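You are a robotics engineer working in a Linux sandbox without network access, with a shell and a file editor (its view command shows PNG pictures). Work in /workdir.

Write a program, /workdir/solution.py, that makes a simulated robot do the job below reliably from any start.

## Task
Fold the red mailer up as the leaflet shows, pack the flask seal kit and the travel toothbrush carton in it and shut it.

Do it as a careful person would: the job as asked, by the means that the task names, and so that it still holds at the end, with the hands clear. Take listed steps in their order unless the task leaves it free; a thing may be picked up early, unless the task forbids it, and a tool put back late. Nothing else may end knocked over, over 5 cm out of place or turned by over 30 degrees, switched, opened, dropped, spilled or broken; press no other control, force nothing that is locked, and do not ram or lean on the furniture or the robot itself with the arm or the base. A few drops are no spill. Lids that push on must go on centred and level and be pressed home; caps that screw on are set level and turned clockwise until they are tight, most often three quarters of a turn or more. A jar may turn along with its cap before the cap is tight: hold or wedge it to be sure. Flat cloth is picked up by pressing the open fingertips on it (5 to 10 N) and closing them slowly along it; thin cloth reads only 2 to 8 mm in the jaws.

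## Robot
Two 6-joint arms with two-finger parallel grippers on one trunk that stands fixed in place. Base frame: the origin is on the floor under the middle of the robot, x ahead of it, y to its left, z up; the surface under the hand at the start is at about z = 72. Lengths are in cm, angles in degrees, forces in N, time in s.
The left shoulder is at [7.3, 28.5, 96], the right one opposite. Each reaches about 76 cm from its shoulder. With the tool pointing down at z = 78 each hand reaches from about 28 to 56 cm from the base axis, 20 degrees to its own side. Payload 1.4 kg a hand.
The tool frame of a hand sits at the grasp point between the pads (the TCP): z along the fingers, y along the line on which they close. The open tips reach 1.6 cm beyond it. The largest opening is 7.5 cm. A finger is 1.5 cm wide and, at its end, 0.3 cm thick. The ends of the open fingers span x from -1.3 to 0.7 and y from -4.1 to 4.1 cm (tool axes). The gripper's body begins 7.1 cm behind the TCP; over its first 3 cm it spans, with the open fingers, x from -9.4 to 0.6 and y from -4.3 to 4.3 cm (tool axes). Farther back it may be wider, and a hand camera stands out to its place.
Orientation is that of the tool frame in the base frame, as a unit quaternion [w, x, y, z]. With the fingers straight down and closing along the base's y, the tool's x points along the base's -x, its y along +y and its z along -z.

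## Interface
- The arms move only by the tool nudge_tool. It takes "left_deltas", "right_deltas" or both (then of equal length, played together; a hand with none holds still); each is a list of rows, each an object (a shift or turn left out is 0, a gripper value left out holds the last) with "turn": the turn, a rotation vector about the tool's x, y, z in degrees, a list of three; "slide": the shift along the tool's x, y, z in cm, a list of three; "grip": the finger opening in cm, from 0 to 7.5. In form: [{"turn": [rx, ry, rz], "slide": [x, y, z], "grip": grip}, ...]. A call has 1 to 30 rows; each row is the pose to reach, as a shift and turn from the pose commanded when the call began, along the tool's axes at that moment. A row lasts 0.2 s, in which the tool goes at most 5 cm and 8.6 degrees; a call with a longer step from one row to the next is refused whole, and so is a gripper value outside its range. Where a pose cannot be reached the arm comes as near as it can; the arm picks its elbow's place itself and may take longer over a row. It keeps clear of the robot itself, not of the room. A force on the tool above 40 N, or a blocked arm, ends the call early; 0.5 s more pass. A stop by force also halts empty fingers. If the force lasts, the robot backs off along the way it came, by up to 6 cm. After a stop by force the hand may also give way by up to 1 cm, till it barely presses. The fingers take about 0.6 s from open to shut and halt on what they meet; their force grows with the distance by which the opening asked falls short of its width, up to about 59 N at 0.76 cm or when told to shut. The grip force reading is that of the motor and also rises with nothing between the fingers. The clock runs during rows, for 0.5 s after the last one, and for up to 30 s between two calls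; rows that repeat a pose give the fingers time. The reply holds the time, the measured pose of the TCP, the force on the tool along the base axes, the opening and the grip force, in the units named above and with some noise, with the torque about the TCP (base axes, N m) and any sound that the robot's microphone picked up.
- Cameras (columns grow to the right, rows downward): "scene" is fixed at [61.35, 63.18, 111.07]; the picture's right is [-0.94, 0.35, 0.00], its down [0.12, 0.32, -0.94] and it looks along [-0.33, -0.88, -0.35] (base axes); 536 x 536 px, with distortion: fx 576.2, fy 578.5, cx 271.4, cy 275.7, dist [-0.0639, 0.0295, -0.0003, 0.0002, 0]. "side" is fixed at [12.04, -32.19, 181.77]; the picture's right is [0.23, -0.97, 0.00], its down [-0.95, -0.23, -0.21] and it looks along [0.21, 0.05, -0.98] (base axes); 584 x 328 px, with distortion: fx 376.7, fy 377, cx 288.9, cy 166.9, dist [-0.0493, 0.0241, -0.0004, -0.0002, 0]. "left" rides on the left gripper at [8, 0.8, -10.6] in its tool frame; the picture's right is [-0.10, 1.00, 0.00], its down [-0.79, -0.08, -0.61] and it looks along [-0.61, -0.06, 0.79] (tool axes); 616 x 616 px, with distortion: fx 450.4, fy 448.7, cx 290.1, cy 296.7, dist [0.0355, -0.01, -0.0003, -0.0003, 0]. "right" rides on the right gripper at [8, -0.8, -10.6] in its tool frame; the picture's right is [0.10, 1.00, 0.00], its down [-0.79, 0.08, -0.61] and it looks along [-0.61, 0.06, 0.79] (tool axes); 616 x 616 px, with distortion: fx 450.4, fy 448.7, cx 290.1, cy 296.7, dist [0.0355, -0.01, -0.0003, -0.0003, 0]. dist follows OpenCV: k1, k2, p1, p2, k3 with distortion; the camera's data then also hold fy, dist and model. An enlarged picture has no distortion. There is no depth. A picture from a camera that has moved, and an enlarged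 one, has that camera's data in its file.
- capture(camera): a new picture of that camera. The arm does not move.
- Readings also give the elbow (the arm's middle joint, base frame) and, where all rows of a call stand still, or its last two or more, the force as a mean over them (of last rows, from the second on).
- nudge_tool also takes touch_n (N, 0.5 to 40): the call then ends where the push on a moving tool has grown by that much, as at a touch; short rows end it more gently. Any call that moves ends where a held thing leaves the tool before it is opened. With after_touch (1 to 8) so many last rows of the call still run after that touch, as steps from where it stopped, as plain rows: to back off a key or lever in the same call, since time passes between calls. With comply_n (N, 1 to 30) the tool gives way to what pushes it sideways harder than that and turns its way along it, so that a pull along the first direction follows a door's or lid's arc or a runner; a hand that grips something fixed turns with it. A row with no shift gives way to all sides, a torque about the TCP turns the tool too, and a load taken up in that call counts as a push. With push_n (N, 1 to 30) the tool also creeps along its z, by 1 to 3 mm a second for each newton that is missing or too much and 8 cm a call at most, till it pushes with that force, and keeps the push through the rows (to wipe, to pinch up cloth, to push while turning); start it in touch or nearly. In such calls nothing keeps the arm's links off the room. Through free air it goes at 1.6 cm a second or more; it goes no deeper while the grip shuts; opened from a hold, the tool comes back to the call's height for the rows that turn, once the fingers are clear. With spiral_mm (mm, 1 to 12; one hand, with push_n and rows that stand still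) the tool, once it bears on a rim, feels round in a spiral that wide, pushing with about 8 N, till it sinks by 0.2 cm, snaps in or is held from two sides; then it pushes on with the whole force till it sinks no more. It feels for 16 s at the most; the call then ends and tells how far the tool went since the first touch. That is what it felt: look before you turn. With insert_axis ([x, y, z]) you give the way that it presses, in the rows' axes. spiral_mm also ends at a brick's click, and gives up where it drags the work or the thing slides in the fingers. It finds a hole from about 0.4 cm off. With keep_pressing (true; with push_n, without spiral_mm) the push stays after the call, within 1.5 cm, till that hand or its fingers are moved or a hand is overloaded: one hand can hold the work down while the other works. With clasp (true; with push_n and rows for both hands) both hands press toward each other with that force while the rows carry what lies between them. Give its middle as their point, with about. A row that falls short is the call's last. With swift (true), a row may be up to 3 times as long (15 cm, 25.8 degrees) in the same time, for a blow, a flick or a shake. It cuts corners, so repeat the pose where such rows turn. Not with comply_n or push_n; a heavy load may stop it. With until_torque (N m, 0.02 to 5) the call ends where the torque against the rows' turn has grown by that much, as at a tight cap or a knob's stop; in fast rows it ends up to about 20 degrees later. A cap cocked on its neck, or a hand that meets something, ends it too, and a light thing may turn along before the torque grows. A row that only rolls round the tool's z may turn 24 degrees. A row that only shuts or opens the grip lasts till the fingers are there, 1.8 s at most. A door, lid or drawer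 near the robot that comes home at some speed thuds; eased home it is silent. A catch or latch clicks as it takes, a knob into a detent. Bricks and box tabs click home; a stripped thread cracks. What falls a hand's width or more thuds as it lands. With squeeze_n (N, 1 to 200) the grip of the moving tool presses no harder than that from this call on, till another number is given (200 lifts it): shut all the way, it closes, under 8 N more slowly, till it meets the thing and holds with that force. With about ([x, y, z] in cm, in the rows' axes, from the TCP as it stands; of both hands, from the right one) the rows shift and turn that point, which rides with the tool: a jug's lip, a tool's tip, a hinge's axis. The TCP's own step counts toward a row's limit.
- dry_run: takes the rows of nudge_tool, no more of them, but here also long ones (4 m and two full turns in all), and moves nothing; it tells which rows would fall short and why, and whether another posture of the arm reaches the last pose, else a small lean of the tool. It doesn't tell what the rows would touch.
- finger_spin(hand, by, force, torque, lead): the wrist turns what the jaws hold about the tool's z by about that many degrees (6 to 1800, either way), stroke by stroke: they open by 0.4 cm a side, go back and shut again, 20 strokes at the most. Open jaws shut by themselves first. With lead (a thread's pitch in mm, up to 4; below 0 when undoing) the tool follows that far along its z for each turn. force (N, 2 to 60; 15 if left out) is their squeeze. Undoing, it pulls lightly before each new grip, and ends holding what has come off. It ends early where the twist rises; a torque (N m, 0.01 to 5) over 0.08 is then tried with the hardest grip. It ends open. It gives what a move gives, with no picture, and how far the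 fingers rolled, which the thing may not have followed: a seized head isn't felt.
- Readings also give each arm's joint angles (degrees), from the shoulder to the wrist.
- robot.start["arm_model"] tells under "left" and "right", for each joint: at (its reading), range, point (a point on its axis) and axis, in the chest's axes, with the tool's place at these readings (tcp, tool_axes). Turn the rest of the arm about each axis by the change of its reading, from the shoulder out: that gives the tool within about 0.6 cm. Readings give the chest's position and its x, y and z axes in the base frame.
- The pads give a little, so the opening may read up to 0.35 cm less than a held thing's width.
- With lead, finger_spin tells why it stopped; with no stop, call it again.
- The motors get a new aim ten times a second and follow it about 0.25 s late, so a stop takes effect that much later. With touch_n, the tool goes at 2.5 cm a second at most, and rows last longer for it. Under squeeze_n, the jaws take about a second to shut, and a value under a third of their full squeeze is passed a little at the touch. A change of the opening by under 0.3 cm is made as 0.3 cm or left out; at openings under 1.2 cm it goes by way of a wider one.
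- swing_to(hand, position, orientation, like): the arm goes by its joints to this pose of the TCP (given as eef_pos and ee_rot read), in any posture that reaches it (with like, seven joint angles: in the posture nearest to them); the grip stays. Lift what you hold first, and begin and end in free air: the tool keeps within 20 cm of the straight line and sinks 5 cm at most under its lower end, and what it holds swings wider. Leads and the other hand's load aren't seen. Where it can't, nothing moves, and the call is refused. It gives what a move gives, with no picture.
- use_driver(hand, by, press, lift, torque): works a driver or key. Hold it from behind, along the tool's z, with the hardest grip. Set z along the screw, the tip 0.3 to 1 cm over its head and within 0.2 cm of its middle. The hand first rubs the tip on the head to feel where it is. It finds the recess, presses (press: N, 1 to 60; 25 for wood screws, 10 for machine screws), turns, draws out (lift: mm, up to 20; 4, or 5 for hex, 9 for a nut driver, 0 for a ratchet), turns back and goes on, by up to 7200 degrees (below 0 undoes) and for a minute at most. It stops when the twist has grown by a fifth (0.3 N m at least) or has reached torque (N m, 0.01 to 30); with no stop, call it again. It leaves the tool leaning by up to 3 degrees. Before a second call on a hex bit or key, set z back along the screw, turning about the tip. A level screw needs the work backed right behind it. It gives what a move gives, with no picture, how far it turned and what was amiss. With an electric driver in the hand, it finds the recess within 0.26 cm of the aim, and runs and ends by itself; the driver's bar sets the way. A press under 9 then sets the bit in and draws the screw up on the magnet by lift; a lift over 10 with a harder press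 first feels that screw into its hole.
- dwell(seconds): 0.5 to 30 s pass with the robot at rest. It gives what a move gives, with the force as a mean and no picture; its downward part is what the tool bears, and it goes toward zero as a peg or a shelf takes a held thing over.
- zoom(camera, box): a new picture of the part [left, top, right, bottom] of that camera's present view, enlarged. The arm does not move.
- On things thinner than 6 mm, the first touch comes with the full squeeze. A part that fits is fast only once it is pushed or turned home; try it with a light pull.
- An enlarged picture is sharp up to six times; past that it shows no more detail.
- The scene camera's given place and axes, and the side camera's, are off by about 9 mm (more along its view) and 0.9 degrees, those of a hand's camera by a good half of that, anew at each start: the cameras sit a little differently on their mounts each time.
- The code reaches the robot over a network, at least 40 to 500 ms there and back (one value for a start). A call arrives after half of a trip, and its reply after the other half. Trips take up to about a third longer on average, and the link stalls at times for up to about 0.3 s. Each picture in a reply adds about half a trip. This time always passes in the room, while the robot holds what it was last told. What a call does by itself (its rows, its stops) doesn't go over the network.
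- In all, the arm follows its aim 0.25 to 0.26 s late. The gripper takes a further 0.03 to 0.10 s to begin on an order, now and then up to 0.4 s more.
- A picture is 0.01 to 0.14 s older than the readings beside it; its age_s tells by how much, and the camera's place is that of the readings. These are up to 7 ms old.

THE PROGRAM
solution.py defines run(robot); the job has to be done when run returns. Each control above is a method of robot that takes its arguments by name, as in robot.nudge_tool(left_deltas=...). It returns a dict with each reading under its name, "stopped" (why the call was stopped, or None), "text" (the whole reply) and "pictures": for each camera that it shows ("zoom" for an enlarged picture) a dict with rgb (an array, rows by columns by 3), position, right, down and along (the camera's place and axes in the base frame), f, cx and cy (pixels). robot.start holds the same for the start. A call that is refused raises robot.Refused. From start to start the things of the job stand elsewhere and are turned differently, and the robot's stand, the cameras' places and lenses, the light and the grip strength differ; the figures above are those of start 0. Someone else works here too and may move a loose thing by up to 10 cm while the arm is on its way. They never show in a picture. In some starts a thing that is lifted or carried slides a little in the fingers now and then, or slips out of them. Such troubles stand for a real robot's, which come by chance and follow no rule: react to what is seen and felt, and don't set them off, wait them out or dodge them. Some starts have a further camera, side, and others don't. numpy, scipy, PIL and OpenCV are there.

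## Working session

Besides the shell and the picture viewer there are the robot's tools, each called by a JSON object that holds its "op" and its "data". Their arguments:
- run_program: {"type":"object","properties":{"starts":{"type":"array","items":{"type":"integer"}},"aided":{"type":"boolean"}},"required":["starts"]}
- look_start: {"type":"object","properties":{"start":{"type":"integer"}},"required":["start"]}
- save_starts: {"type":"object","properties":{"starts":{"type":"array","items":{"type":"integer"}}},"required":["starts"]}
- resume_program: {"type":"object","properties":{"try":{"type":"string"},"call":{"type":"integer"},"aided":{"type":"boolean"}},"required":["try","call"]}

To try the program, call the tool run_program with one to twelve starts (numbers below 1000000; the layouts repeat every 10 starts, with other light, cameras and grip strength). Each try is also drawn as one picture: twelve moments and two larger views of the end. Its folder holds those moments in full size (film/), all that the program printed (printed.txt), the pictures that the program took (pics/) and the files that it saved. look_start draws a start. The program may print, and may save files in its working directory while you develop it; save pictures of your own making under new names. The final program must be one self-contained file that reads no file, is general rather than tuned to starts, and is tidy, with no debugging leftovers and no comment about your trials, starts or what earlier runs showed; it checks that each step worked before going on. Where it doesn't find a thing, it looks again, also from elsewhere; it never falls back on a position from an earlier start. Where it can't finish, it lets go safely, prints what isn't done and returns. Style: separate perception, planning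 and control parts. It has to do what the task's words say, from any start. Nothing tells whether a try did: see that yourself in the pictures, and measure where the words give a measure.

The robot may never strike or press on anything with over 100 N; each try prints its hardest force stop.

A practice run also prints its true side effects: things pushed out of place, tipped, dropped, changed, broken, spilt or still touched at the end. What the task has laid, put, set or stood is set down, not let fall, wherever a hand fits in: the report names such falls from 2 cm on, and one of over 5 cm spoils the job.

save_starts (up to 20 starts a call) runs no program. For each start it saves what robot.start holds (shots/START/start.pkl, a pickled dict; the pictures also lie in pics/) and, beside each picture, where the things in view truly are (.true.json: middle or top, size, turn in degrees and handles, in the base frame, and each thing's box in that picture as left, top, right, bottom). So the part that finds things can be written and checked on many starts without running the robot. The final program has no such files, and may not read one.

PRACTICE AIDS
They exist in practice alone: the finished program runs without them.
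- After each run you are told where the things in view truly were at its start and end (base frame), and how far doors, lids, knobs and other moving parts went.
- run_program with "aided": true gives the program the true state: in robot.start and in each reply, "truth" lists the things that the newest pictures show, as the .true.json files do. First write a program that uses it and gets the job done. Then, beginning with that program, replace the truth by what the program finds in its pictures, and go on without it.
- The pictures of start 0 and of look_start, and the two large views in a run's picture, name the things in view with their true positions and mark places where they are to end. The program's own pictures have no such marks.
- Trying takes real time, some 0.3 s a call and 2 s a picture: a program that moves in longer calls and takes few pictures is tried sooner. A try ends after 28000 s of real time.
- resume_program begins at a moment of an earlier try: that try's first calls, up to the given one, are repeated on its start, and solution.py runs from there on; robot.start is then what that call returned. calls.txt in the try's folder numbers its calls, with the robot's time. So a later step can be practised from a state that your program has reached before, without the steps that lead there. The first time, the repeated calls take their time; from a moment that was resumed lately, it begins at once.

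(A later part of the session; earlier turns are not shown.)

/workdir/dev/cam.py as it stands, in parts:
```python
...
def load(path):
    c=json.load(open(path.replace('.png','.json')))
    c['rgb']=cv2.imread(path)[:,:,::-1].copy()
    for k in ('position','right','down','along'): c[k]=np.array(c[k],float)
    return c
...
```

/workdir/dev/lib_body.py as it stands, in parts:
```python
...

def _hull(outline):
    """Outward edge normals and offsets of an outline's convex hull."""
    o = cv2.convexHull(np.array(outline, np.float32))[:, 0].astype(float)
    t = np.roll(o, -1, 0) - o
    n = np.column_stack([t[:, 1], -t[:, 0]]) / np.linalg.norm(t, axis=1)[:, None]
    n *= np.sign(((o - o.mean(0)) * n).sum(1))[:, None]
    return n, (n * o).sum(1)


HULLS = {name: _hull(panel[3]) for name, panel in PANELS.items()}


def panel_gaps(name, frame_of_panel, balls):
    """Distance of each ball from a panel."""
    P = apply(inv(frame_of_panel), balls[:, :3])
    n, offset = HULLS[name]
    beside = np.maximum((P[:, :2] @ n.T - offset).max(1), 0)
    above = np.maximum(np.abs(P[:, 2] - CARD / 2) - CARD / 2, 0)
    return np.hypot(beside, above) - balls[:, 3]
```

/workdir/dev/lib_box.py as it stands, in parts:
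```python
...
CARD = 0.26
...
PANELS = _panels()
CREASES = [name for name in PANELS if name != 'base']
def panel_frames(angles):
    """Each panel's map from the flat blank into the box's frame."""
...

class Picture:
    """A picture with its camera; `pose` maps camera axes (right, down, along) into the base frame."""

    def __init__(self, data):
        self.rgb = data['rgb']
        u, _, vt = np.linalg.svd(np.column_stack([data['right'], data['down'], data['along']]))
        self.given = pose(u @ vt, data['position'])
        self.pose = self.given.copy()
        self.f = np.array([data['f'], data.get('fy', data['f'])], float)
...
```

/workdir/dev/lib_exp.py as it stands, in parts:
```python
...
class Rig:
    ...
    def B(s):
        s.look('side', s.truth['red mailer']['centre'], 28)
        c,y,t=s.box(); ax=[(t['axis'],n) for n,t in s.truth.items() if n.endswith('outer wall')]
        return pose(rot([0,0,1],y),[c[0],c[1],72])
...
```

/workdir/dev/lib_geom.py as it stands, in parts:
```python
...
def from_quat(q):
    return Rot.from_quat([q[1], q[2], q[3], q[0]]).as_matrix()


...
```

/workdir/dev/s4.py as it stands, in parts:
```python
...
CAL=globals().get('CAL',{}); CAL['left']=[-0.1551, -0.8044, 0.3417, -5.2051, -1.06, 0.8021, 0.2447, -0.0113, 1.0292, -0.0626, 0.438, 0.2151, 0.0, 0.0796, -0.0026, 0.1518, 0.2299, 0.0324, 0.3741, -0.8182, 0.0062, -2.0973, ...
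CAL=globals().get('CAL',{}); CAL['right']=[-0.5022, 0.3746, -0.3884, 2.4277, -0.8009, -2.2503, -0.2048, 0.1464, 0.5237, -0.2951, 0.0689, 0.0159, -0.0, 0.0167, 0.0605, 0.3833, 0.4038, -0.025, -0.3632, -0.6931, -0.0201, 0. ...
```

```bash
mkdir -p /workdir/src; cd /workdir/src; cat > a_geom.py <<'E'
import math
from collections import namedtuple

import cv2
import numpy as np
from scipy.optimize import least_squares
from scipy.spatial.transform import Rotation

TABLE_Z = 72.0
UP = np.array([0.0, 0.0, 1.0])


class Trouble(Exception):
    """A step that could not be done."""


# ===========================================================================
# Geometry (cm and degrees; poses are 4 x 4 matrices, single or stacked)
# ===========================================================================

def sind(deg):
    return np.sin(np.radians(deg))


def cosd(deg):
    return np.cos(np.radians(deg))


def bearing(x, y):
    return np.degrees(np.arctan2(y, x))


def wrap(deg):
    return (deg + 180.0) % 360.0 - 180.0


def unit(v):
    v = np.asarray(v, float)
    return v / np.linalg.norm(v, axis=-1, keepdims=True)


def rot(axis, deg):
    x, y, z = unit(axis)
    K = np.array([[0, -z, y], [z, 0, -x], [-y, x, 0]])
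    a = np.radians(np.asarray(deg, float))[..., None, None]
    return np.eye(3) + np.sin(a) * K + (1 - np.cos(a)) * (K @ K)


def rotvec(R):
    return Rotation.from_matrix(R).as_rotvec(degrees=True)


def from_rotvec(v):
    return Rotation.from_rotvec(np.array(v, float), degrees=True).as_matrix()


def pose(R=np.eye(3), p=(0, 0, 0)):
    R, p = np.asarray(R, float), np.asarray(p, float)
    T = np.zeros(np.broadcast_shapes(R.shape[:-2], p.shape[:-1]) + (4, 4))
    T[..., :3, :3], T[..., :3, 3], T[..., 3, 3] = R, p, 1
    return T


def inv(T):
    R = T[..., :3, :3].swapaxes(-1, -2)
    return pose(R, -(R @ T[..., :3, 3:])[..., 0])


def apply(T, P):
    P = np.asarray(P, float)
    if P.ndim == 1:
        return T[..., :3, :3] @ P + T[..., :3, 3]
    return P @ T[..., :3, :3].swapaxes(-1, -2) + T[..., None, :3, 3]


def turn_about(point, axis, deg):
    R = rot(axis, deg)
    point = np.asarray(point, float)
    return pose(R, point - R @ point)


def shifted(T, d):
    return pose(T[..., :3, :3], T[..., :3, 3] + np.asarray(d, float))


def on_table(x, y, yaw):
    return pose(rot(UP, yaw), (x, y, TABLE_Z))


def blend(A, B, s, point=(0, 0, 0)):
    """The pose part of the way from A to B, with the given point of it moving in a straight line."""
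    R = A[:3, :3] @ from_rotvec(s * rotvec(A[:3, :3].T @ B[:3, :3]))
    return pose(R, (1 - s) * apply(A, point) + s * apply(B, point) - R @ np.asarray(point, float))


def gap(A, B):
    """Distance and angle between two poses."""
    return (float(np.linalg.norm(A[:3, 3] - B[:3, 3])),
            float(np.linalg.norm(rotvec(A[:3, :3].T @ B[:3, :3]))))


def nearest_rotation(M):
    u, _, vt = np.linalg.svd(np.asarray(M, float))
    return u @ vt


def hand(lean_x, lean_y, camera):
    """Tool axes: fingers down with the camera toward a bearing, then the wrist leant toward +x and +y."""
    return from_rotvec((-lean_y, lean_x, 0)) @ rot(UP, camera) @ np.diag([1.0, -1.0, -1.0])


def placed(R, point, target):
    """The pose with axes R that has its own `point` at `target`."""
    return pose(R, np.asarray(target, float) - R @ np.asarray(point, float))
E
cat > b_robot.py <<'E'


# ===========================================================================
# The robot: kinematics, the errors of its readings, and its bulk
# ===========================================================================

TIP = np.array([-0.2, 0.0, 1.6])
FULL_OPEN = 7.5
JOINT_STIFFNESS = np.array([80.0, 80.0, 80.0, 13.0, 12.0, 13.0])


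class Kinematics:
    """One arm: shoulder yaw, three pitches, wrist yaw and roll, from the robot's own description."""

    def __init__(self, model, chest):
        keep = [0, 1, 3, 4, 5, 6]
        self.at = np.array(model['at'], float)[keep]
        self.range = np.array(model['range'], float)[keep]
        self.point = np.array(model['point'], float)[keep] + chest
        self.axis = unit(np.array(model['axis'], float)[keep])
        self.tool = pose(nearest_rotation(np.transpose(model['tool_axes'])), np.add(model['tcp'], chest))
        T, p, axes = self.chain([0, 0, 90, 0, 90, 0])
        centre = np.array([p[4, 0], p[0, 1], p[5, 2]])
        self.sense = np.sign(axes[0, 2])
        self.wrist = apply(inv(T), centre) * (1, 0, 1)
        self.shoulder = (p[1, 0] - p[0, 0], p[1, 2])
        self.links = (p[2, 2] - p[1, 2], np.linalg.norm(p[3] - p[2]), centre[0] - p[3, 0])
        self.crook = bearing(p[3, 0] - p[2, 0], p[3, 2] - p[2, 2])

    def chain(self, q):
        """Tool pose, and each joint's point and axis, at the joint angles q."""
        q = np.asarray(q, float)
        T = pose(p=np.zeros(q.shape[:-1] + (3,)))
        points, axes = [], []
        for i in range(6):
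            points.append(apply(T, self.point[i]))
            axes.append(T[..., :3, :3] @ self.axis[i])
            T = T @ turn_about(self.point[i], self.axis[i], q[..., i] - self.at[i])
        return T @ self.tool, np.stack(points, -2), np.stack(axes, -2)

    def solve(self, T):
        """Joint angles for a tool pose; beyond the arm's length the elbow comes out of its range."""
        upper, fore, last = self.links
        d = apply(T, self.wrist) - self.point[0]
        yaw = bearing(d[..., 0], d[..., 1])
        R = rot(UP, -yaw) @ T[..., :3, :3]
        x, z = R[..., 0], R[..., 2]
        pitch = bearing(z[..., 0], -z[..., 2])
        out = np.hypot(d[..., 0], d[..., 1]) - self.shoulder[0] - last * cosd(pitch)
        up = d[..., 2] + self.point[0, 2] - self.shoulder[1] + last * sind(pitch)
        c = (out ** 2 + up ** 2 - upper ** 2 - fore ** 2) / (2 * upper * fore)
        bend = np.degrees(np.arccos(np.clip(c, -1, 1)))
        shoulder = 90 - bearing(out, up) - bearing(upper + fore * cosd(bend), fore * sind(bend))
        elbow = bend + self.crook - 100 * np.maximum(c - 1, 0)
        x0 = np.stack([-sind(pitch), 0 * pitch, -cosd(pitch)], -1)
        roll = bearing((x * x0).sum(-1), (x * np.cross(z, x0)).sum(-1))
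        swing = np.degrees(np.arcsin(np.clip(-z[..., 1], -1, 1)))
        return np.stack([self.sense * yaw, shoulder, elbow, wrap(pitch - shoulder - elbow + 90),
                         90 + self.sense * swing, self.sense * roll], -1)

    def margin(self, q):
        """Degrees left to the nearest end of a joint; a nearly straight elbow counts as one."""
        low = np.maximum(self.range[:, 0], (-180, -180, self.crook + 12, -180, 12, -180))
        high = np.minimum(self.range[:, 1], (180, 180, 180, 180, 168, 180))
        return np.minimum(q - low, high - q).min(-1)

    def gravity(self, q):
        """Rough torque of the arm's own weight on each joint (N m)."""
        T, points, axes = self.chain(q)
        torque = np.zeros(np.shape(q))
        for mass, centre, joint in ((1.5, points[..., 1:3, :].mean(-2), 1), (1.0, points[..., 2:4, :].mean(-2), 2),
                                    (0.4, points[..., 4, :], 3), (1.0, apply(T, (-4.3, 0, -10)), 5)):
            moment = (np.cross(centre[..., None, :] - points, -0.0981 * mass * UP) * axes).sum(-1)
            torque[..., :joint + 1] += moment[..., :joint + 1]
        return torque


class Errors:
    """How an arm truly lies against its readings: joint offsets, sag, its base and its camera's mount."""

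    SPREAD = np.array([0.8, 0.8, 0.8, 3.5, 2.0, 2.0] + [0.4] * 3 + [0.5] * 3
                      + [0.01, 0.1, 0.1, 0.3, 0.3, 0.3] + [0.4] * 3 + [0.3] * 3)

    def __init__(self, kin, values=None):
        self.kin = kin
        self.values = np.zeros(24) if values is None else np.asarray(values, float)
        v = self.values
        self.offset, self.sag = v[:6], v[12:18]
        self.mount = pose(from_rotvec(v[9:12]), v[6:9])
        R = from_rotvec(v[18:21])
        self.base = pose(R, v[21:24] + kin.point[0] - R @ kin.point[0])

    def true_joints(self, q):
        return q + self.offset + self.sag * self.kin.gravity(q)

    def true_pose(self, q):
        return self.base @ self.kin.chain(self.true_joints(q))[0]

    def readings(self, T):
        """The joint readings at which the tool truly has the pose T."""
        q = self.kin.solve(inv(self.base) @ T)
        return q - self.offset - self.sag * self.kin.gravity(q - self.offset)


def _finger_balls():
    """Balls [x, y, z, radius] that fill a finger whose pad lies in the plane y = 0."""
    balls = []
    for z, back, thick in ((1.38, -0.9, 0.3), (0.9, -1.3, 0.4), (0.3, -1.8, 0.55), (-0.4, -2.3, 0.75),
                           (-1.3, -3.0, 1.05), (-2.4, -4.0, 1.5), (-3.7, -5.7, 2.1), (-5.6, -9.4, 2.7)):
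        r = max(thick / 2, 0.2)
        count = max(2, math.ceil((0.55 - back - 2 * r) / (1.8 * r)) + 1)
        balls += [(x, thick / 2, z, r) for x in np.linspace(back + r, 0.55 - r, count)]
    return np.array(balls)


def _palm_balls():
    balls = [(x, y, -8.5, 1.5) for x in (-8.0, -5.6, -3.2, -0.8) for y in (-2.9, -1.0, 1.0, 2.9)]
    balls += [(-4.3, 0, z, 3.1) for z in (-11.5, -14.0, -16.5, -19.0)]
    balls += [(x, 0.15 * x, -11.5, 1.0) for x in (0.0, 1.6, 3.2, 4.8, 6.4)]
    return np.array(balls + [(8.6, 1.3, -11.2, 1.9)])


FINGER_BALLS, PALM_BALLS = _finger_balls(), _palm_balls()
FINGERS = 2 * len(FINGER_BALLS)
BALL_RADII = np.r_[FINGER_BALLS[:, 3], FINGER_BALLS[:, 3], PALM_BALLS[:, 3], [3.6] * 7, 3.2, 3.2, 3.0]
BALL_DEPTH = np.r_[FINGER_BALLS[:, 2], FINGER_BALLS[:, 2], np.full(len(BALL_RADII) - FINGERS, -10.0)]


def finger_centres(opening):
    finger = FINGER_BALLS[:, :3] + np.multiply.outer(opening, (0, 0.5, 0))[..., None, :]
    return np.concatenate([finger, finger * (1, -1, 1)], -2)


def resting(R, opening, point, target):
    """The pose with axes R that has `point` over the target and its lowest fingertip at the target's height."""
    T = placed(R, point, target)
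    lowest = (apply(T, finger_centres(opening))[:, 2] - BALL_RADII[:FINGERS]).min()
    return shifted(T, (target[2] - lowest) * UP)


class Arm:
    """What is known of one arm: where it is, and what it was last told."""

    def __init__(self, name, start):
        self.name = name
        self.side = 1 if name == 'left' else -1
        self.kin = Kinematics(start['arm_model'][name], np.array(start['chest position'], float))
        self.errors = Errors(self.kin)
        self.read(start)
        self.forget_aim()

    def read(self, reply):
        w, x, y, z = reply[self.name + '_ee_rot']
        self.raw = pose(Rotation.from_quat((x, y, z, w)).as_matrix(), reply[self.name + '_eef_pos'])
        self.q = self.kin.solve(self.raw)
        self.pose = self.errors.true_pose(self.q)
        self.force = np.array(reply.get(self.name + '_mean force', reply[self.name + '_wrist_force']))
        self.opening = reply[self.name + '_grip_width']

    def forget_aim(self):
        self.sent, self.aim = self.raw, self.pose
        self.push, self.point, self.grip = np.zeros(3), TIP, self.opening

    def margin(self, T):
        return self.kin.margin(self.errors.readings(T))

    def order(self, T, push):
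        """The pose to ask for, so that the soft arm has the true pose T while it exerts `push`."""
        q = self.errors.readings(T)
        _, points, axes = self.kin.chain(q + self.errors.offset)
        torque = np.cross(axes, apply(T, self.point) - points) @ push / 100
        q = np.clip(q + np.degrees(torque / JOINT_STIFFNESS), self.kin.range[:, 0] + 1, self.kin.range[:, 1] - 1)
        return self.kin.chain(q)[0]

    def balls(self, T, opening):
        """Centres of the balls that fill the fingers, hand and forearm (radii: BALL_RADII)."""
        _, points, _ = self.kin.chain(self.kin.solve(T))
        elbow, pitch = points[..., 2, :], points[..., 3, :]
        centre = apply(T, self.kin.wrist)
        out = unit(points[..., 4, :] - centre)
        arm = [elbow + s * (pitch - elbow) for s in np.linspace(0, 1, 7)]
        arm += [centre + 5 * out, centre + 8 * out, (pitch + centre + 7 * out) / 2]
        fingers = apply(T, finger_centres(np.broadcast_to(opening, T.shape[:-2])))
        return np.concatenate([fingers, apply(T, PALM_BALLS[:, :3] * (1, self.side, 1)), np.stack(arm, -2)], -2)
E
python3 - <<'E'
s=open('/workdir/dev/lib_box.py').read()
s=s[:s.index('class Picture')].rstrip()+'\n'
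s=s.replace('# '+'-'*75,'# '+'='*75)
s+='''

def _hull(outline):
    """Outward edge normals and offsets of an outline's convex hull."""
    corners = cv2.convexHull(np.array(outline, np.float32))[:, 0].astype(float)
    normals = unit((np.roll(corners, -1, 0) - corners)[:, ::-1] * (1, -1))
    normals *= np.sign(((corners - corners.mean(0)) * normals).sum(1))[:, None]
    return normals, (normals * corners).sum(1)


HULLS = {name: _hull(panel[3]) for name, panel in PANELS.items()}


class Mailer:
    """Where the mailer lies and how far each crease is bent."""

    def __init__(self, x, y, yaw, angles=None):
        self.x, self.y, self.yaw = float(x), float(y), float(wrap(yaw))
        self.angles = dict(dict.fromkeys(CREASES, 0.0), **(angles or {}))
        self.pose = on_table(x, y, yaw)

    def bent(self, **angles):
        return Mailer(self.x, self.y, self.yaw, dict(self.angles, **angles))

    def at(self, x, y, yaw):
        return Mailer(x, y, yaw, self.angles)

    def frames(self):
        return {name: self.pose @ F for name, F in panel_frames(self.angles).items()}

    def gaps(self, points):
        """Distance of the points from each panel."""
        result = {}
        for name, F in self.frames().items():
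            P = apply(inv(F), points)
            normals, offsets = HULLS[name]
            beside = np.maximum((P[..., :2] @ normals.T - offsets).max(-1), 0)
            result[name] = np.hypot(beside, np.maximum(np.abs(P[..., 2] - CARD / 2) - CARD / 2, 0))
        return result
'''
open('/workdir/src/c_box.py','w').write(s)
E
cd /workdir; python3 - <<'E'
import pickle,time
for f in ('a_geom','b_robot','c_box'): exec(open(f'src/{f}.py').read())
exec(open('dev/s4.py').read())
np.set_printoptions(suppress=True,precision=3,linewidth=160)
st=pickle.load(open('shots/4/start.pkl','rb'))
for n in ('left','right'):
    a=Arm(n,st); print(a.q,st[n+'_joint angles'],a.kin.wrist,a.kin.links,a.kin.crook)
    q=np.random.uniform([-60,-20,40,-80,20,-110],[60,70,150,80,160,110],(2000,6)); T=a.kin.chain(q)[0]; e=np.abs(a.kin.solve(T)-q).max(1); print(np.percentile(e,[50,90,99]))
    a.errors=Errors(a.kin,CAL[n][:24]); print(np.percentile(np.abs(a.errors.readings(a.errors.true_pose(q))-q).max(1),[50,90]))
    t=time.time(); b=a.balls(T[:100],3.); print(b.shape,len(BALL_RADII),time.time()-t); t=time.time(); Mailer(40,0,-90).gaps(b); print(time.time()-t)
E
```

```text
[-43.886  24.343  83.629  72.219  91.292 -43.54 ] [-43.8, 24.4, 0.0, 83.6, 72.3, 91.3, -43.5] [ -4.4    -0.    -16.631] (np.float64(26.404252664893505), np.float64(25.218110555709764), np.float64(7.394183477220878)) 13.753003572321955
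[0.02  0.051 0.098]
[0.02 0.05]
(100, 108, 3) 108 0.0008335113525390625
0.012432575225830078
[-27.941  25.918  83.541  69.702  90.852 -27.833] [-28.0, 25.9, 0.0, 83.6, 69.7, 90.9, -27.9] [ -4.401  -0.    -16.633] (np.float64(26.394919048302512), np.float64(25.222696128685367), np.float64(7.398008059420398)) 13.77601099993251
[0.023 0.046 0.087]
[0.023 0.046]
(100, 108, 3) 108 0.0007567405700683594
0.01171731948852539
```

```bash
cd /workdir; ls -la . src dev runs | head -100; wc -l src/*.py dev/*.py
```

```text
.:
total 64
drwxr-xr-x  9 agent agent  4096 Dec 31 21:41 .
drwxr-xr-x 22 root  root   4096 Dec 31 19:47 ..
drwxr-xr-x  2 agent agent  4096 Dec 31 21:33 __pycache__
drwxr-xr-x  2 agent agent  4096 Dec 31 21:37 dev
-rw-r--r--  1 agent agent   797 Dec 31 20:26 mont.py
drwxr-xr-x  2 agent agent  4096 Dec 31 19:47 pics
drwxr-xr-x 24 agent agent  4096 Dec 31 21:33 runs
drwxr-xr-x 22 agent agent  4096 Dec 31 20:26 shots
-rw-r--r--  1 agent agent 20190 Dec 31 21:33 solution.py
drwxr-xr-x  2 agent agent  4096 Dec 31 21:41 src
drwxr-xr-x  3 agent agent  4096 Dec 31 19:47 start0
-rw-r--r--  1 agent agent   568 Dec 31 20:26 summ.py

dev:
total 108
drwxr-xr-x 2 agent agent 4096 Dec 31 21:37 .
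drwxr-xr-x 9 agent agent 4096 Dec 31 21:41 ..
-rw-r--r-- 1 agent agent  564 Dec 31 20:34 a1.py
-rw-r--r-- 1 agent agent 1817 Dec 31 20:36 a2.py
-rw-r--r-- 1 agent agent  548 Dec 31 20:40 a3.py
-rw-r--r-- 1 agent agent 1282 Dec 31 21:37 a4.py
-rw-r--r-- 1 agent agent  408 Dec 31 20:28 base0.py
-rw-r--r-- 1 agent agent  957 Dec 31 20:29 cam.py
-rw-r--r-- 1 agent agent 1038 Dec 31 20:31 e1.py
-rw-r--r-- 1 agent agent  923 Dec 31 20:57 e2.py
-rw-r--r-- 1 agent agent 1097 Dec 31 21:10 e3.py
-rw-r--r-- 1 agent agent  963 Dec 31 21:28 e4.py
-rw-r--r-- 1 agent agent 1239 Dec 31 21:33 e5.py
-rw-r--r-- 1 agent agent 1118 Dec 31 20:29 geo.py
-rw-r--r-- 1 agent agent 2901 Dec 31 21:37 lib_body.py
-rw-r--r-- 1 agent agent 4341 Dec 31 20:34 lib_box.py
-rw-r--r-- 1 agent agent 7712 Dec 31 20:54 lib_exp.py
-rw-r--r-- 1 agent agent 3640 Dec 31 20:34 lib_fit0.py
-rw-r--r-- 1 agent agent 3684 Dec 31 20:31 lib_geom.py
-rwxr-xr-x 1 agent agent   93 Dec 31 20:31 mk.sh
-rw-r--r-- 1 agent agent 2232 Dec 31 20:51 mock.py
-rw-r--r-- 1 agent agent  909 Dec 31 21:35 rect.py
-rw-r--r-- 1 agent agent 3214 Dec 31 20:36 s4.py
-rw-r--r-- 1 agent agent 1741 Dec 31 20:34 tools.py
-rw-r--r-- 1 agent agent  619 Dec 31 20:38 v.py

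runs:
total 96
drwxr-xr-x 24 agent agent 4096 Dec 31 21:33 .
drwxr-xr-x  9 agent agent 4096 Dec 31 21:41 ..
drwxr-xr-x  4 agent agent 4096 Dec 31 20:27 002_start4
drwxr-xr-x  4 agent agent 4096 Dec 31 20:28 003_start4
drwxr-xr-x  4 agent agent 4096 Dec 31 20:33 004_start4
drwxr-xr-x  4 agent agent 4096 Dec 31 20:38 005_start4
drwxr-xr-x  4 agent agent 4096 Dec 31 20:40 006_start4
drwxr-xr-x  4 agent agent 4096 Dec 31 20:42 007_start4
drwxr-xr-x  4 agent agent 4096 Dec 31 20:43 008_start4
drwxr-xr-x  4 agent agent 4096 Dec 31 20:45 009_start4
drwxr-xr-x  4 agent agent 4096 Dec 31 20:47 010_start4
drwxr-xr-x  4 agent agent 4096 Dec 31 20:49 011_start4
drwxr-xr-x  4 agent agent 4096 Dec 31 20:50 012_start4
drwxr-xr-x  4 agent agent 4096 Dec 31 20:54 013_start4
drwxr-xr-x  4 agent agent 4096 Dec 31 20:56 014_start4
drwxr-xr-x  4 agent agent 4096 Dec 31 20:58 015_start4
drwxr-xr-x  4 agent agent 4096 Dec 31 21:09 016_start4
drwxr-xr-x  4 agent agent 4096 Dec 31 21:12 017_start4
drwxr-xr-x  4 agent agent 4096 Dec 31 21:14 018_start4
drwxr-xr-x  4 agent agent 4096 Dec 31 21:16 019_start4
drwxr-xr-x  4 agent agent 4096 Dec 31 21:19 020_start4
drwxr-xr-x  4 agent agent 4096 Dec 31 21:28 021_start4
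drwxr-xr-x  4 agent agent 4096 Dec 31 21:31 022_start4
drwxr-xr-x  4 agent agent 4096 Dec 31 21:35 023_start4

src:
total 32
drwxr-xr-x 2 agent agent 4096 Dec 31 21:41 .
drwxr-xr-x 9 agent agent 4096 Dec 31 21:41 ..
-rw-r--r-- 1 agent agent 3072 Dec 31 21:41 a_geom.py
-rw-r--r-- 1 agent agent 8904 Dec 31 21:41 b_robot.py
-rw-r--r-- 1 agent agent 4143 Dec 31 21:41 c_box.py
  114 src/a_geom.py
  184 src/b_robot.py
   93 src/c_box.py
   11 dev/a1.py
   29 dev/a2.py
    9 dev/a3.py
   18 dev/a4.py
    8 dev/base0.py
   20 dev/cam.py
   24 dev/e1.py
   14 dev/e2.py
   18 dev/e3.py
   17 dev/e4.py
   20 dev/e5.py
   19 dev/geo.py
   73 dev/lib_body.py
   92 dev/lib_box.py
  148 dev/lib_exp.py
   72 dev/lib_fit0.py
  126 dev/lib_geom.py
   36 dev/mock.py
   15 dev/rect.py
    5 dev/s4.py
   33 dev/tools.py
    9 dev/v.py
 1207 total
```

```bash
cd /workdir; cat src/a_geom.py src/b_robot.py src/c_box.py
```

```text
import math
from collections import namedtuple

import cv2
import numpy as np
from scipy.optimize import least_squares
from scipy.spatial.transform import Rotation

TABLE_Z = 72.0
UP = np.array([0.0, 0.0, 1.0])


class Trouble(Exception):
    """A step that could not be done."""


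# ===========================================================================
# Geometry (cm and degrees; poses are 4 x 4 matrices, single or stacked)
# ===========================================================================

def sind(deg):
    return np.sin(np.radians(deg))


def cosd(deg):
    return np.cos(np.radians(deg))


def bearing(x, y):
    return np.degrees(np.arctan2(y, x))


def wrap(deg):
    return (deg + 180.0) % 360.0 - 180.0


def unit(v):
    v = np.asarray(v, float)
    return v / np.linalg.norm(v, axis=-1, keepdims=True)


def rot(axis, deg):
    x, y, z = unit(axis)
    K = np.array([[0, -z, y], [z, 0, -x], [-y, x, 0]])
    a = np.radians(np.asarray(deg, float))[..., None, None]
    return np.eye(3) + np.sin(a) * K + (1 - np.cos(a)) * (K @ K)


def rotvec(R):
    return Rotation.from_matrix(R).as_rotvec(degrees=True)


def from_rotvec(v):
    return Rotation.from_rotvec(np.array(v, float), degrees=True).as_matrix()


def pose(R=np.eye(3), p=(0, 0, 0)):
    R, p = np.asarray(R, float), np.asarray(p, float)
    T = np.zeros(np.broadcast_shapes(R.shape[:-2], p.shape[:-1]) + (4, 4))
    T[..., :3, :3], T[..., :3, 3], T[..., 3, 3] = R, p, 1
    return T


def inv(T):
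    R = T[..., :3, :3].swapaxes(-1, -2)
    return pose(R, -(R @ T[..., :3, 3:])[..., 0])


def apply(T, P):
    P = np.asarray(P, float)
    if P.ndim == 1:
        return T[..., :3, :3] @ P + T[..., :3, 3]
    return P @ T[..., :3, :3].swapaxes(-1, -2) + T[..., None, :3, 3]


def turn_about(point, axis, deg):
    R = rot(axis, deg)
    point = np.asarray(point, float)
    return pose(R, point - R @ point)


def shifted(T, d):
    return pose(T[..., :3, :3], T[..., :3, 3] + np.asarray(d, float))


def on_table(x, y, yaw):
    return pose(rot(UP, yaw), (x, y, TABLE_Z))


def blend(A, B, s, point=(0, 0, 0)):
    """The pose part of the way from A to B, with the given point of it moving in a straight line."""
    R = A[:3, :3] @ from_rotvec(s * rotvec(A[:3, :3].T @ B[:3, :3]))
    return pose(R, (1 - s) * apply(A, point) + s * apply(B, point) - R @ np.asarray(point, float))


def gap(A, B):
    """Distance and angle between two poses."""
    return (float(np.linalg.norm(A[:3, 3] - B[:3, 3])),
            float(np.linalg.norm(rotvec(A[:3, :3].T @ B[:3, :3]))))


def nearest_rotation(M):
    u, _, vt = np.linalg.svd(np.asarray(M, float))
    return u @ vt


def hand(lean_x, lean_y, camera):
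    """Tool axes: fingers down with the camera toward a bearing, then the wrist leant toward +x and +y."""
    return from_rotvec((-lean_y, lean_x, 0)) @ rot(UP, camera) @ np.diag([1.0, -1.0, -1.0])


def placed(R, point, target):
    """The pose with axes R that has its own `point` at `target`."""
    return pose(R, np.asarray(target, float) - R @ np.asarray(point, float))


# ===========================================================================
# The robot: kinematics, the errors of its readings, and its bulk
# ===========================================================================

TIP = np.array([-0.2, 0.0, 1.6])
FULL_OPEN = 7.5
JOINT_STIFFNESS = np.array([80.0, 80.0, 80.0, 13.0, 12.0, 13.0])


class Kinematics:
    """One arm: shoulder yaw, three pitches, wrist yaw and roll, from the robot's own description."""

    def __init__(self, model, chest):
        keep = [0, 1, 3, 4, 5, 6]
        self.at = np.array(model['at'], float)[keep]
        self.range = np.array(model['range'], float)[keep]
        self.point = np.array(model['point'], float)[keep] + chest
        self.axis = unit(np.array(model['axis'], float)[keep])
        self.tool = pose(nearest_rotation(np.transpose(model['tool_axes'])), np.add(model['tcp'], chest))
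        T, p, axes = self.chain([0, 0, 90, 0, 90, 0])
        centre = np.array([p[4, 0], p[0, 1], p[5, 2]])
        self.sense = np.sign(axes[0, 2])
        self.wrist = apply(inv(T), centre) * (1, 0, 1)
        self.shoulder = (p[1, 0] - p[0, 0], p[1, 2])
        self.links = (p[2, 2] - p[1, 2], np.linalg.norm(p[3] - p[2]), centre[0] - p[3, 0])
        self.crook = bearing(p[3, 0] - p[2, 0], p[3, 2] - p[2, 2])

    def chain(self, q):
        """Tool pose, and each joint's point and axis, at the joint angles q."""
        q = np.asarray(q, float)
        T = pose(p=np.zeros(q.shape[:-1] + (3,)))
        points, axes = [], []
        for i in range(6):
            points.append(apply(T, self.point[i]))
            axes.append(T[..., :3, :3] @ self.axis[i])
            T = T @ turn_about(self.point[i], self.axis[i], q[..., i] - self.at[i])
        return T @ self.tool, np.stack(points, -2), np.stack(axes, -2)

    def solve(self, T):
        """Joint angles for a tool pose; beyond the arm's length the elbow comes out of its range."""
        upper, fore, last = self.links
        d = apply(T, self.wrist) - self.point[0]
        yaw = bearing(d[..., 0], d[..., 1])
        R = rot(UP, -yaw) @ T[..., :3, :3]
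        x, z = R[..., 0], R[..., 2]
        pitch = bearing(z[..., 0], -z[..., 2])
        out = np.hypot(d[..., 0], d[..., 1]) - self.shoulder[0] - last * cosd(pitch)
        up = d[..., 2] + self.point[0, 2] - self.shoulder[1] + last * sind(pitch)
        c = (out ** 2 + up ** 2 - upper ** 2 - fore ** 2) / (2 * upper * fore)
        bend = np.degrees(np.arccos(np.clip(c, -1, 1)))
        shoulder = 90 - bearing(out, up) - bearing(upper + fore * cosd(bend), fore * sind(bend))
        elbow = bend + self.crook - 100 * np.maximum(c - 1, 0)
        x0 = np.stack([-sind(pitch), 0 * pitch, -cosd(pitch)], -1)
        roll = bearing((x * x0).sum(-1), (x * np.cross(z, x0)).sum(-1))
        swing = np.degrees(np.arcsin(np.clip(-z[..., 1], -1, 1)))
        return np.stack([self.sense * yaw, shoulder, elbow, wrap(pitch - shoulder - elbow + 90),
                         90 + self.sense * swing, self.sense * roll], -1)

    def margin(self, q):
        """Degrees left to the nearest end of a joint; a nearly straight elbow counts as one."""
        low = np.maximum(self.range[:, 0], (-180, -180, self.crook + 12, -180, 12, -180))
        high = np.minimum(self.range[:, 1], (180, 180, 180, 180, 168, 180))
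        return np.minimum(q - low, high - q).min(-1)

    def gravity(self, q):
        """Rough torque of the arm's own weight on each joint (N m)."""
        T, points, axes = self.chain(q)
        torque = np.zeros(np.shape(q))
        for mass, centre, joint in ((1.5, points[..., 1:3, :].mean(-2), 1), (1.0, points[..., 2:4, :].mean(-2), 2),
                                    (0.4, points[..., 4, :], 3), (1.0, apply(T, (-4.3, 0, -10)), 5)):
            moment = (np.cross(centre[..., None, :] - points, -0.0981 * mass * UP) * axes).sum(-1)
            torque[..., :joint + 1] += moment[..., :joint + 1]
        return torque


class Errors:
    """How an arm truly lies against its readings: joint offsets, sag, its base and its camera's mount."""

    SPREAD = np.array([0.8, 0.8, 0.8, 3.5, 2.0, 2.0] + [0.4] * 3 + [0.5] * 3
                      + [0.01, 0.1, 0.1, 0.3, 0.3, 0.3] + [0.4] * 3 + [0.3] * 3)

    def __init__(self, kin, values=None):
        self.kin = kin
        self.values = np.zeros(24) if values is None else np.asarray(values, float)
        v = self.values
        self.offset, self.sag = v[:6], v[12:18]
        self.mount = pose(from_rotvec(v[9:12]), v[6:9])
        R = from_rotvec(v[18:21])
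        self.base = pose(R, v[21:24] + kin.point[0] - R @ kin.point[0])

    def true_joints(self, q):
        return q + self.offset + self.sag * self.kin.gravity(q)

    def true_pose(self, q):
        return self.base @ self.kin.chain(self.true_joints(q))[0]

    def readings(self, T):
        """The joint readings at which the tool truly has the pose T."""
        q = self.kin.solve(inv(self.base) @ T)
        return q - self.offset - self.sag * self.kin.gravity(q - self.offset)


def _finger_balls():
    """Balls [x, y, z, radius] that fill a finger whose pad lies in the plane y = 0."""
    balls = []
    for z, back, thick in ((1.38, -0.9, 0.3), (0.9, -1.3, 0.4), (0.3, -1.8, 0.55), (-0.4, -2.3, 0.75),
                           (-1.3, -3.0, 1.05), (-2.4, -4.0, 1.5), (-3.7, -5.7, 2.1), (-5.6, -9.4, 2.7)):
        r = max(thick / 2, 0.2)
        count = max(2, math.ceil((0.55 - back - 2 * r) / (1.8 * r)) + 1)
        balls += [(x, thick / 2, z, r) for x in np.linspace(back + r, 0.55 - r, count)]
    return np.array(balls)


def _palm_balls():
    balls = [(x, y, -8.5, 1.5) for x in (-8.0, -5.6, -3.2, -0.8) for y in (-2.9, -1.0, 1.0, 2.9)]
    balls += [(-4.3, 0, z, 3.1) for z in (-11.5, -14.0, -16.5, -19.0)]
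    balls += [(x, 0.15 * x, -11.5, 1.0) for x in (0.0, 1.6, 3.2, 4.8, 6.4)]
    return np.array(balls + [(8.6, 1.3, -11.2, 1.9)])


FINGER_BALLS, PALM_BALLS = _finger_balls(), _palm_balls()
FINGERS = 2 * len(FINGER_BALLS)
BALL_RADII = np.r_[FINGER_BALLS[:, 3], FINGER_BALLS[:, 3], PALM_BALLS[:, 3], [3.6] * 7, 3.2, 3.2, 3.0]
BALL_DEPTH = np.r_[FINGER_BALLS[:, 2], FINGER_BALLS[:, 2], np.full(len(BALL_RADII) - FINGERS, -10.0)]


def finger_centres(opening):
    finger = FINGER_BALLS[:, :3] + np.multiply.outer(opening, (0, 0.5, 0))[..., None, :]
    return np.concatenate([finger, finger * (1, -1, 1)], -2)


def resting(R, opening, point, target):
    """The pose with axes R that has `point` over the target and its lowest fingertip at the target's height."""
    T = placed(R, point, target)
    lowest = (apply(T, finger_centres(opening))[:, 2] - BALL_RADII[:FINGERS]).min()
    return shifted(T, (target[2] - lowest) * UP)


class Arm:
    """What is known of one arm: where it is, and what it was last told."""

    def __init__(self, name, start):
        self.name = name
        self.side = 1 if name == 'left' else -1
        self.kin = Kinematics(start['arm_model'][name], np.array(start['chest position'], float))
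        self.errors = Errors(self.kin)
        self.read(start)
        self.forget_aim()

    def read(self, reply):
        w, x, y, z = reply[self.name + '_ee_rot']
        self.raw = pose(Rotation.from_quat((x, y, z, w)).as_matrix(), reply[self.name + '_eef_pos'])
        self.q = self.kin.solve(self.raw)
        self.pose = self.errors.true_pose(self.q)
        self.force = np.array(reply.get(self.name + '_mean force', reply[self.name + '_wrist_force']))
        self.opening = reply[self.name + '_grip_width']

    def forget_aim(self):
        self.sent, self.aim = self.raw, self.pose
        self.push, self.point, self.grip = np.zeros(3), TIP, self.opening

    def margin(self, T):
        return self.kin.margin(self.errors.readings(T))

    def order(self, T, push):
        """The pose to ask for, so that the soft arm has the true pose T while it exerts `push`."""
        q = self.errors.readings(T)
        _, points, axes = self.kin.chain(q + self.errors.offset)
        torque = np.cross(axes, apply(T, self.point) - points) @ push / 100
        q = np.clip(q + np.degrees(torque / JOINT_STIFFNESS), self.kin.range[:, 0] + 1, self.kin.range[:, 1] - 1)
        return self.kin.chain(q)[0]

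    def balls(self, T, opening):
        """Centres of the balls that fill the fingers, hand and forearm (radii: BALL_RADII)."""
        _, points, _ = self.kin.chain(self.kin.solve(T))
        elbow, pitch = points[..., 2, :], points[..., 3, :]
        centre = apply(T, self.kin.wrist)
        out = unit(points[..., 4, :] - centre)
        arm = [elbow + s * (pitch - elbow) for s in np.linspace(0, 1, 7)]
        arm += [centre + 5 * out, centre + 8 * out, (pitch + centre + 7 * out) / 2]
        fingers = apply(T, finger_centres(np.broadcast_to(opening, T.shape[:-2])))
        return np.concatenate([fingers, apply(T, PALM_BALLS[:, :3] * (1, self.side, 1)), np.stack(arm, -2)], -2)


# ===========================================================================
# The mailer: u runs to its right, v to its back, w up; origin under the base's middle
# ===========================================================================

CARD = 0.26


def _mirror(points):
    return [(-u, v) for u, v in reversed(points)]


def _panels():
    """name: (parent, point on the crease, crease axis, outline on the flat blank)."""
    notch = [(1.08 * math.cos(a), -11.45 + 1.08 * math.sin(a)) for a in np.linspace(math.pi, 0, 7)]
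    corner = [(6.07 + 2.2 * math.cos(a), 25.0 + 2.2 * math.sin(a)) for a in np.linspace(0, math.pi / 2, 5)]
    panels = {
        'base': (None, None, None, [(-9.84, -5.15), (9.84, -5.15), (9.84, 5.15), (-9.84, 5.15)]),
        'front': ('base', (0, -5.15), (-1, 0),
                  [(-9.55, -11.45)] + notch + [(9.55, -11.45), (9.55, -5.15), (-9.55, -5.15)]),
        'back': ('base', (0, 5.15), (1, 0), [(-9.55, 5.15), (9.55, 5.15), (9.55, 11.5), (-9.55, 11.5)]),
        'lid': ('back', (0, 11.5), (1, 0), [(-8.75, 11.5), (8.75, 11.5), (8.75, 21.35), (-8.75, 21.35)]),
        'flap': ('lid', (0, 21.3), (1, 0), [(-8.27, 21.3), (8.27, 21.3)] + corner + _mirror(corner)),
    }
    ear = [(9.5, 5.5), (13.8, 5.5), (14.25, 5.95), (14.25, 9.66), (11.8, 11.11), (9.5, 11.28)]
    sided = {
        'front_ear': ('front', 9.5, [(u, -v) for u, v in reversed(ear)]),
        'back_ear': ('back', 9.5, ear),
        'outer': ('base', 9.84, [(9.84, -5.31), (16.17, -5.31), (16.17, 5.31), (9.84, 5.31)]),
        'top': ('outer', 16.13, [(16.13, -4.88), (16.8, -4.86), (16.8, 4.86), (16.13, 4.88)]),
        'inner': ('top', 16.8, [(16.8, -4.86), (22.97, -4.56), (22.97, 4.56), (16.8, 4.86)]),
        'wing': ('lid', 8.69, [(8.69, 11.8), (9.63, 11.9), (10.47, 12.23), (11.36, 12.79), (12.45, 13.79),
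                               (13.24, 14.72), (14.12, 16.05), (14.12, 18.85), (8.69, 20.9)]),
    }
    for side, s in (('R', 1), ('L', -1)):
        for name, (parent, u, outline) in sided.items():
            parent = parent + side if parent in sided else parent
            panels[name + side] = (parent, (s * u, 0), (0, -s), outline if s > 0 else _mirror(outline))
    return panels


PANELS = _panels()
CREASES = [name for name in PANELS if name != 'base']


def panel_frames(angles):
    """Each panel's map from the flat blank into the box's frame."""
    frames = {'base': np.eye(4)}
    for name in CREASES:
        parent, point, axis, _ = PANELS[name]
        a = angles.get(name, 0.0)
        frames[name] = frames[parent] @ turn_about((*point, CARD / 2), (*axis, 0), a) if a else frames[parent]
    return frames


def _hull(outline):
    """Outward edge normals and offsets of an outline's convex hull."""
    corners = cv2.convexHull(np.array(outline, np.float32))[:, 0].astype(float)
    normals = unit((np.roll(corners, -1, 0) - corners)[:, ::-1] * (1, -1))
    normals *= np.sign(((corners - corners.mean(0)) * normals).sum(1))[:, None]
    return normals, (normals * corners).sum(1)


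HULLS = {name: _hull(panel[3]) for name, panel in PANELS.items()}


class Mailer:
    """Where the mailer lies and how far each crease is bent."""

    def __init__(self, x, y, yaw, angles=None):
        self.x, self.y, self.yaw = float(x), float(y), float(wrap(yaw))
        self.angles = dict(dict.fromkeys(CREASES, 0.0), **(angles or {}))
        self.pose = on_table(x, y, yaw)

    def bent(self, **angles):
        return Mailer(self.x, self.y, self.yaw, dict(self.angles, **angles))

    def at(self, x, y, yaw):
        return Mailer(x, y, yaw, self.angles)

    def frames(self):
        return {name: self.pose @ F for name, F in panel_frames(self.angles).items()}

    def gaps(self, points):
        """Distance of the points from each panel."""
        result = {}
        for name, F in self.frames().items():
            P = apply(inv(F), points)
            normals, offsets = HULLS[name]
            beside = np.maximum((P[..., :2] @ normals.T - offsets).max(-1), 0)
            result[name] = np.hypot(beside, np.maximum(np.abs(P[..., 2] - CARD / 2) - CARD / 2, 0))
        return result
```

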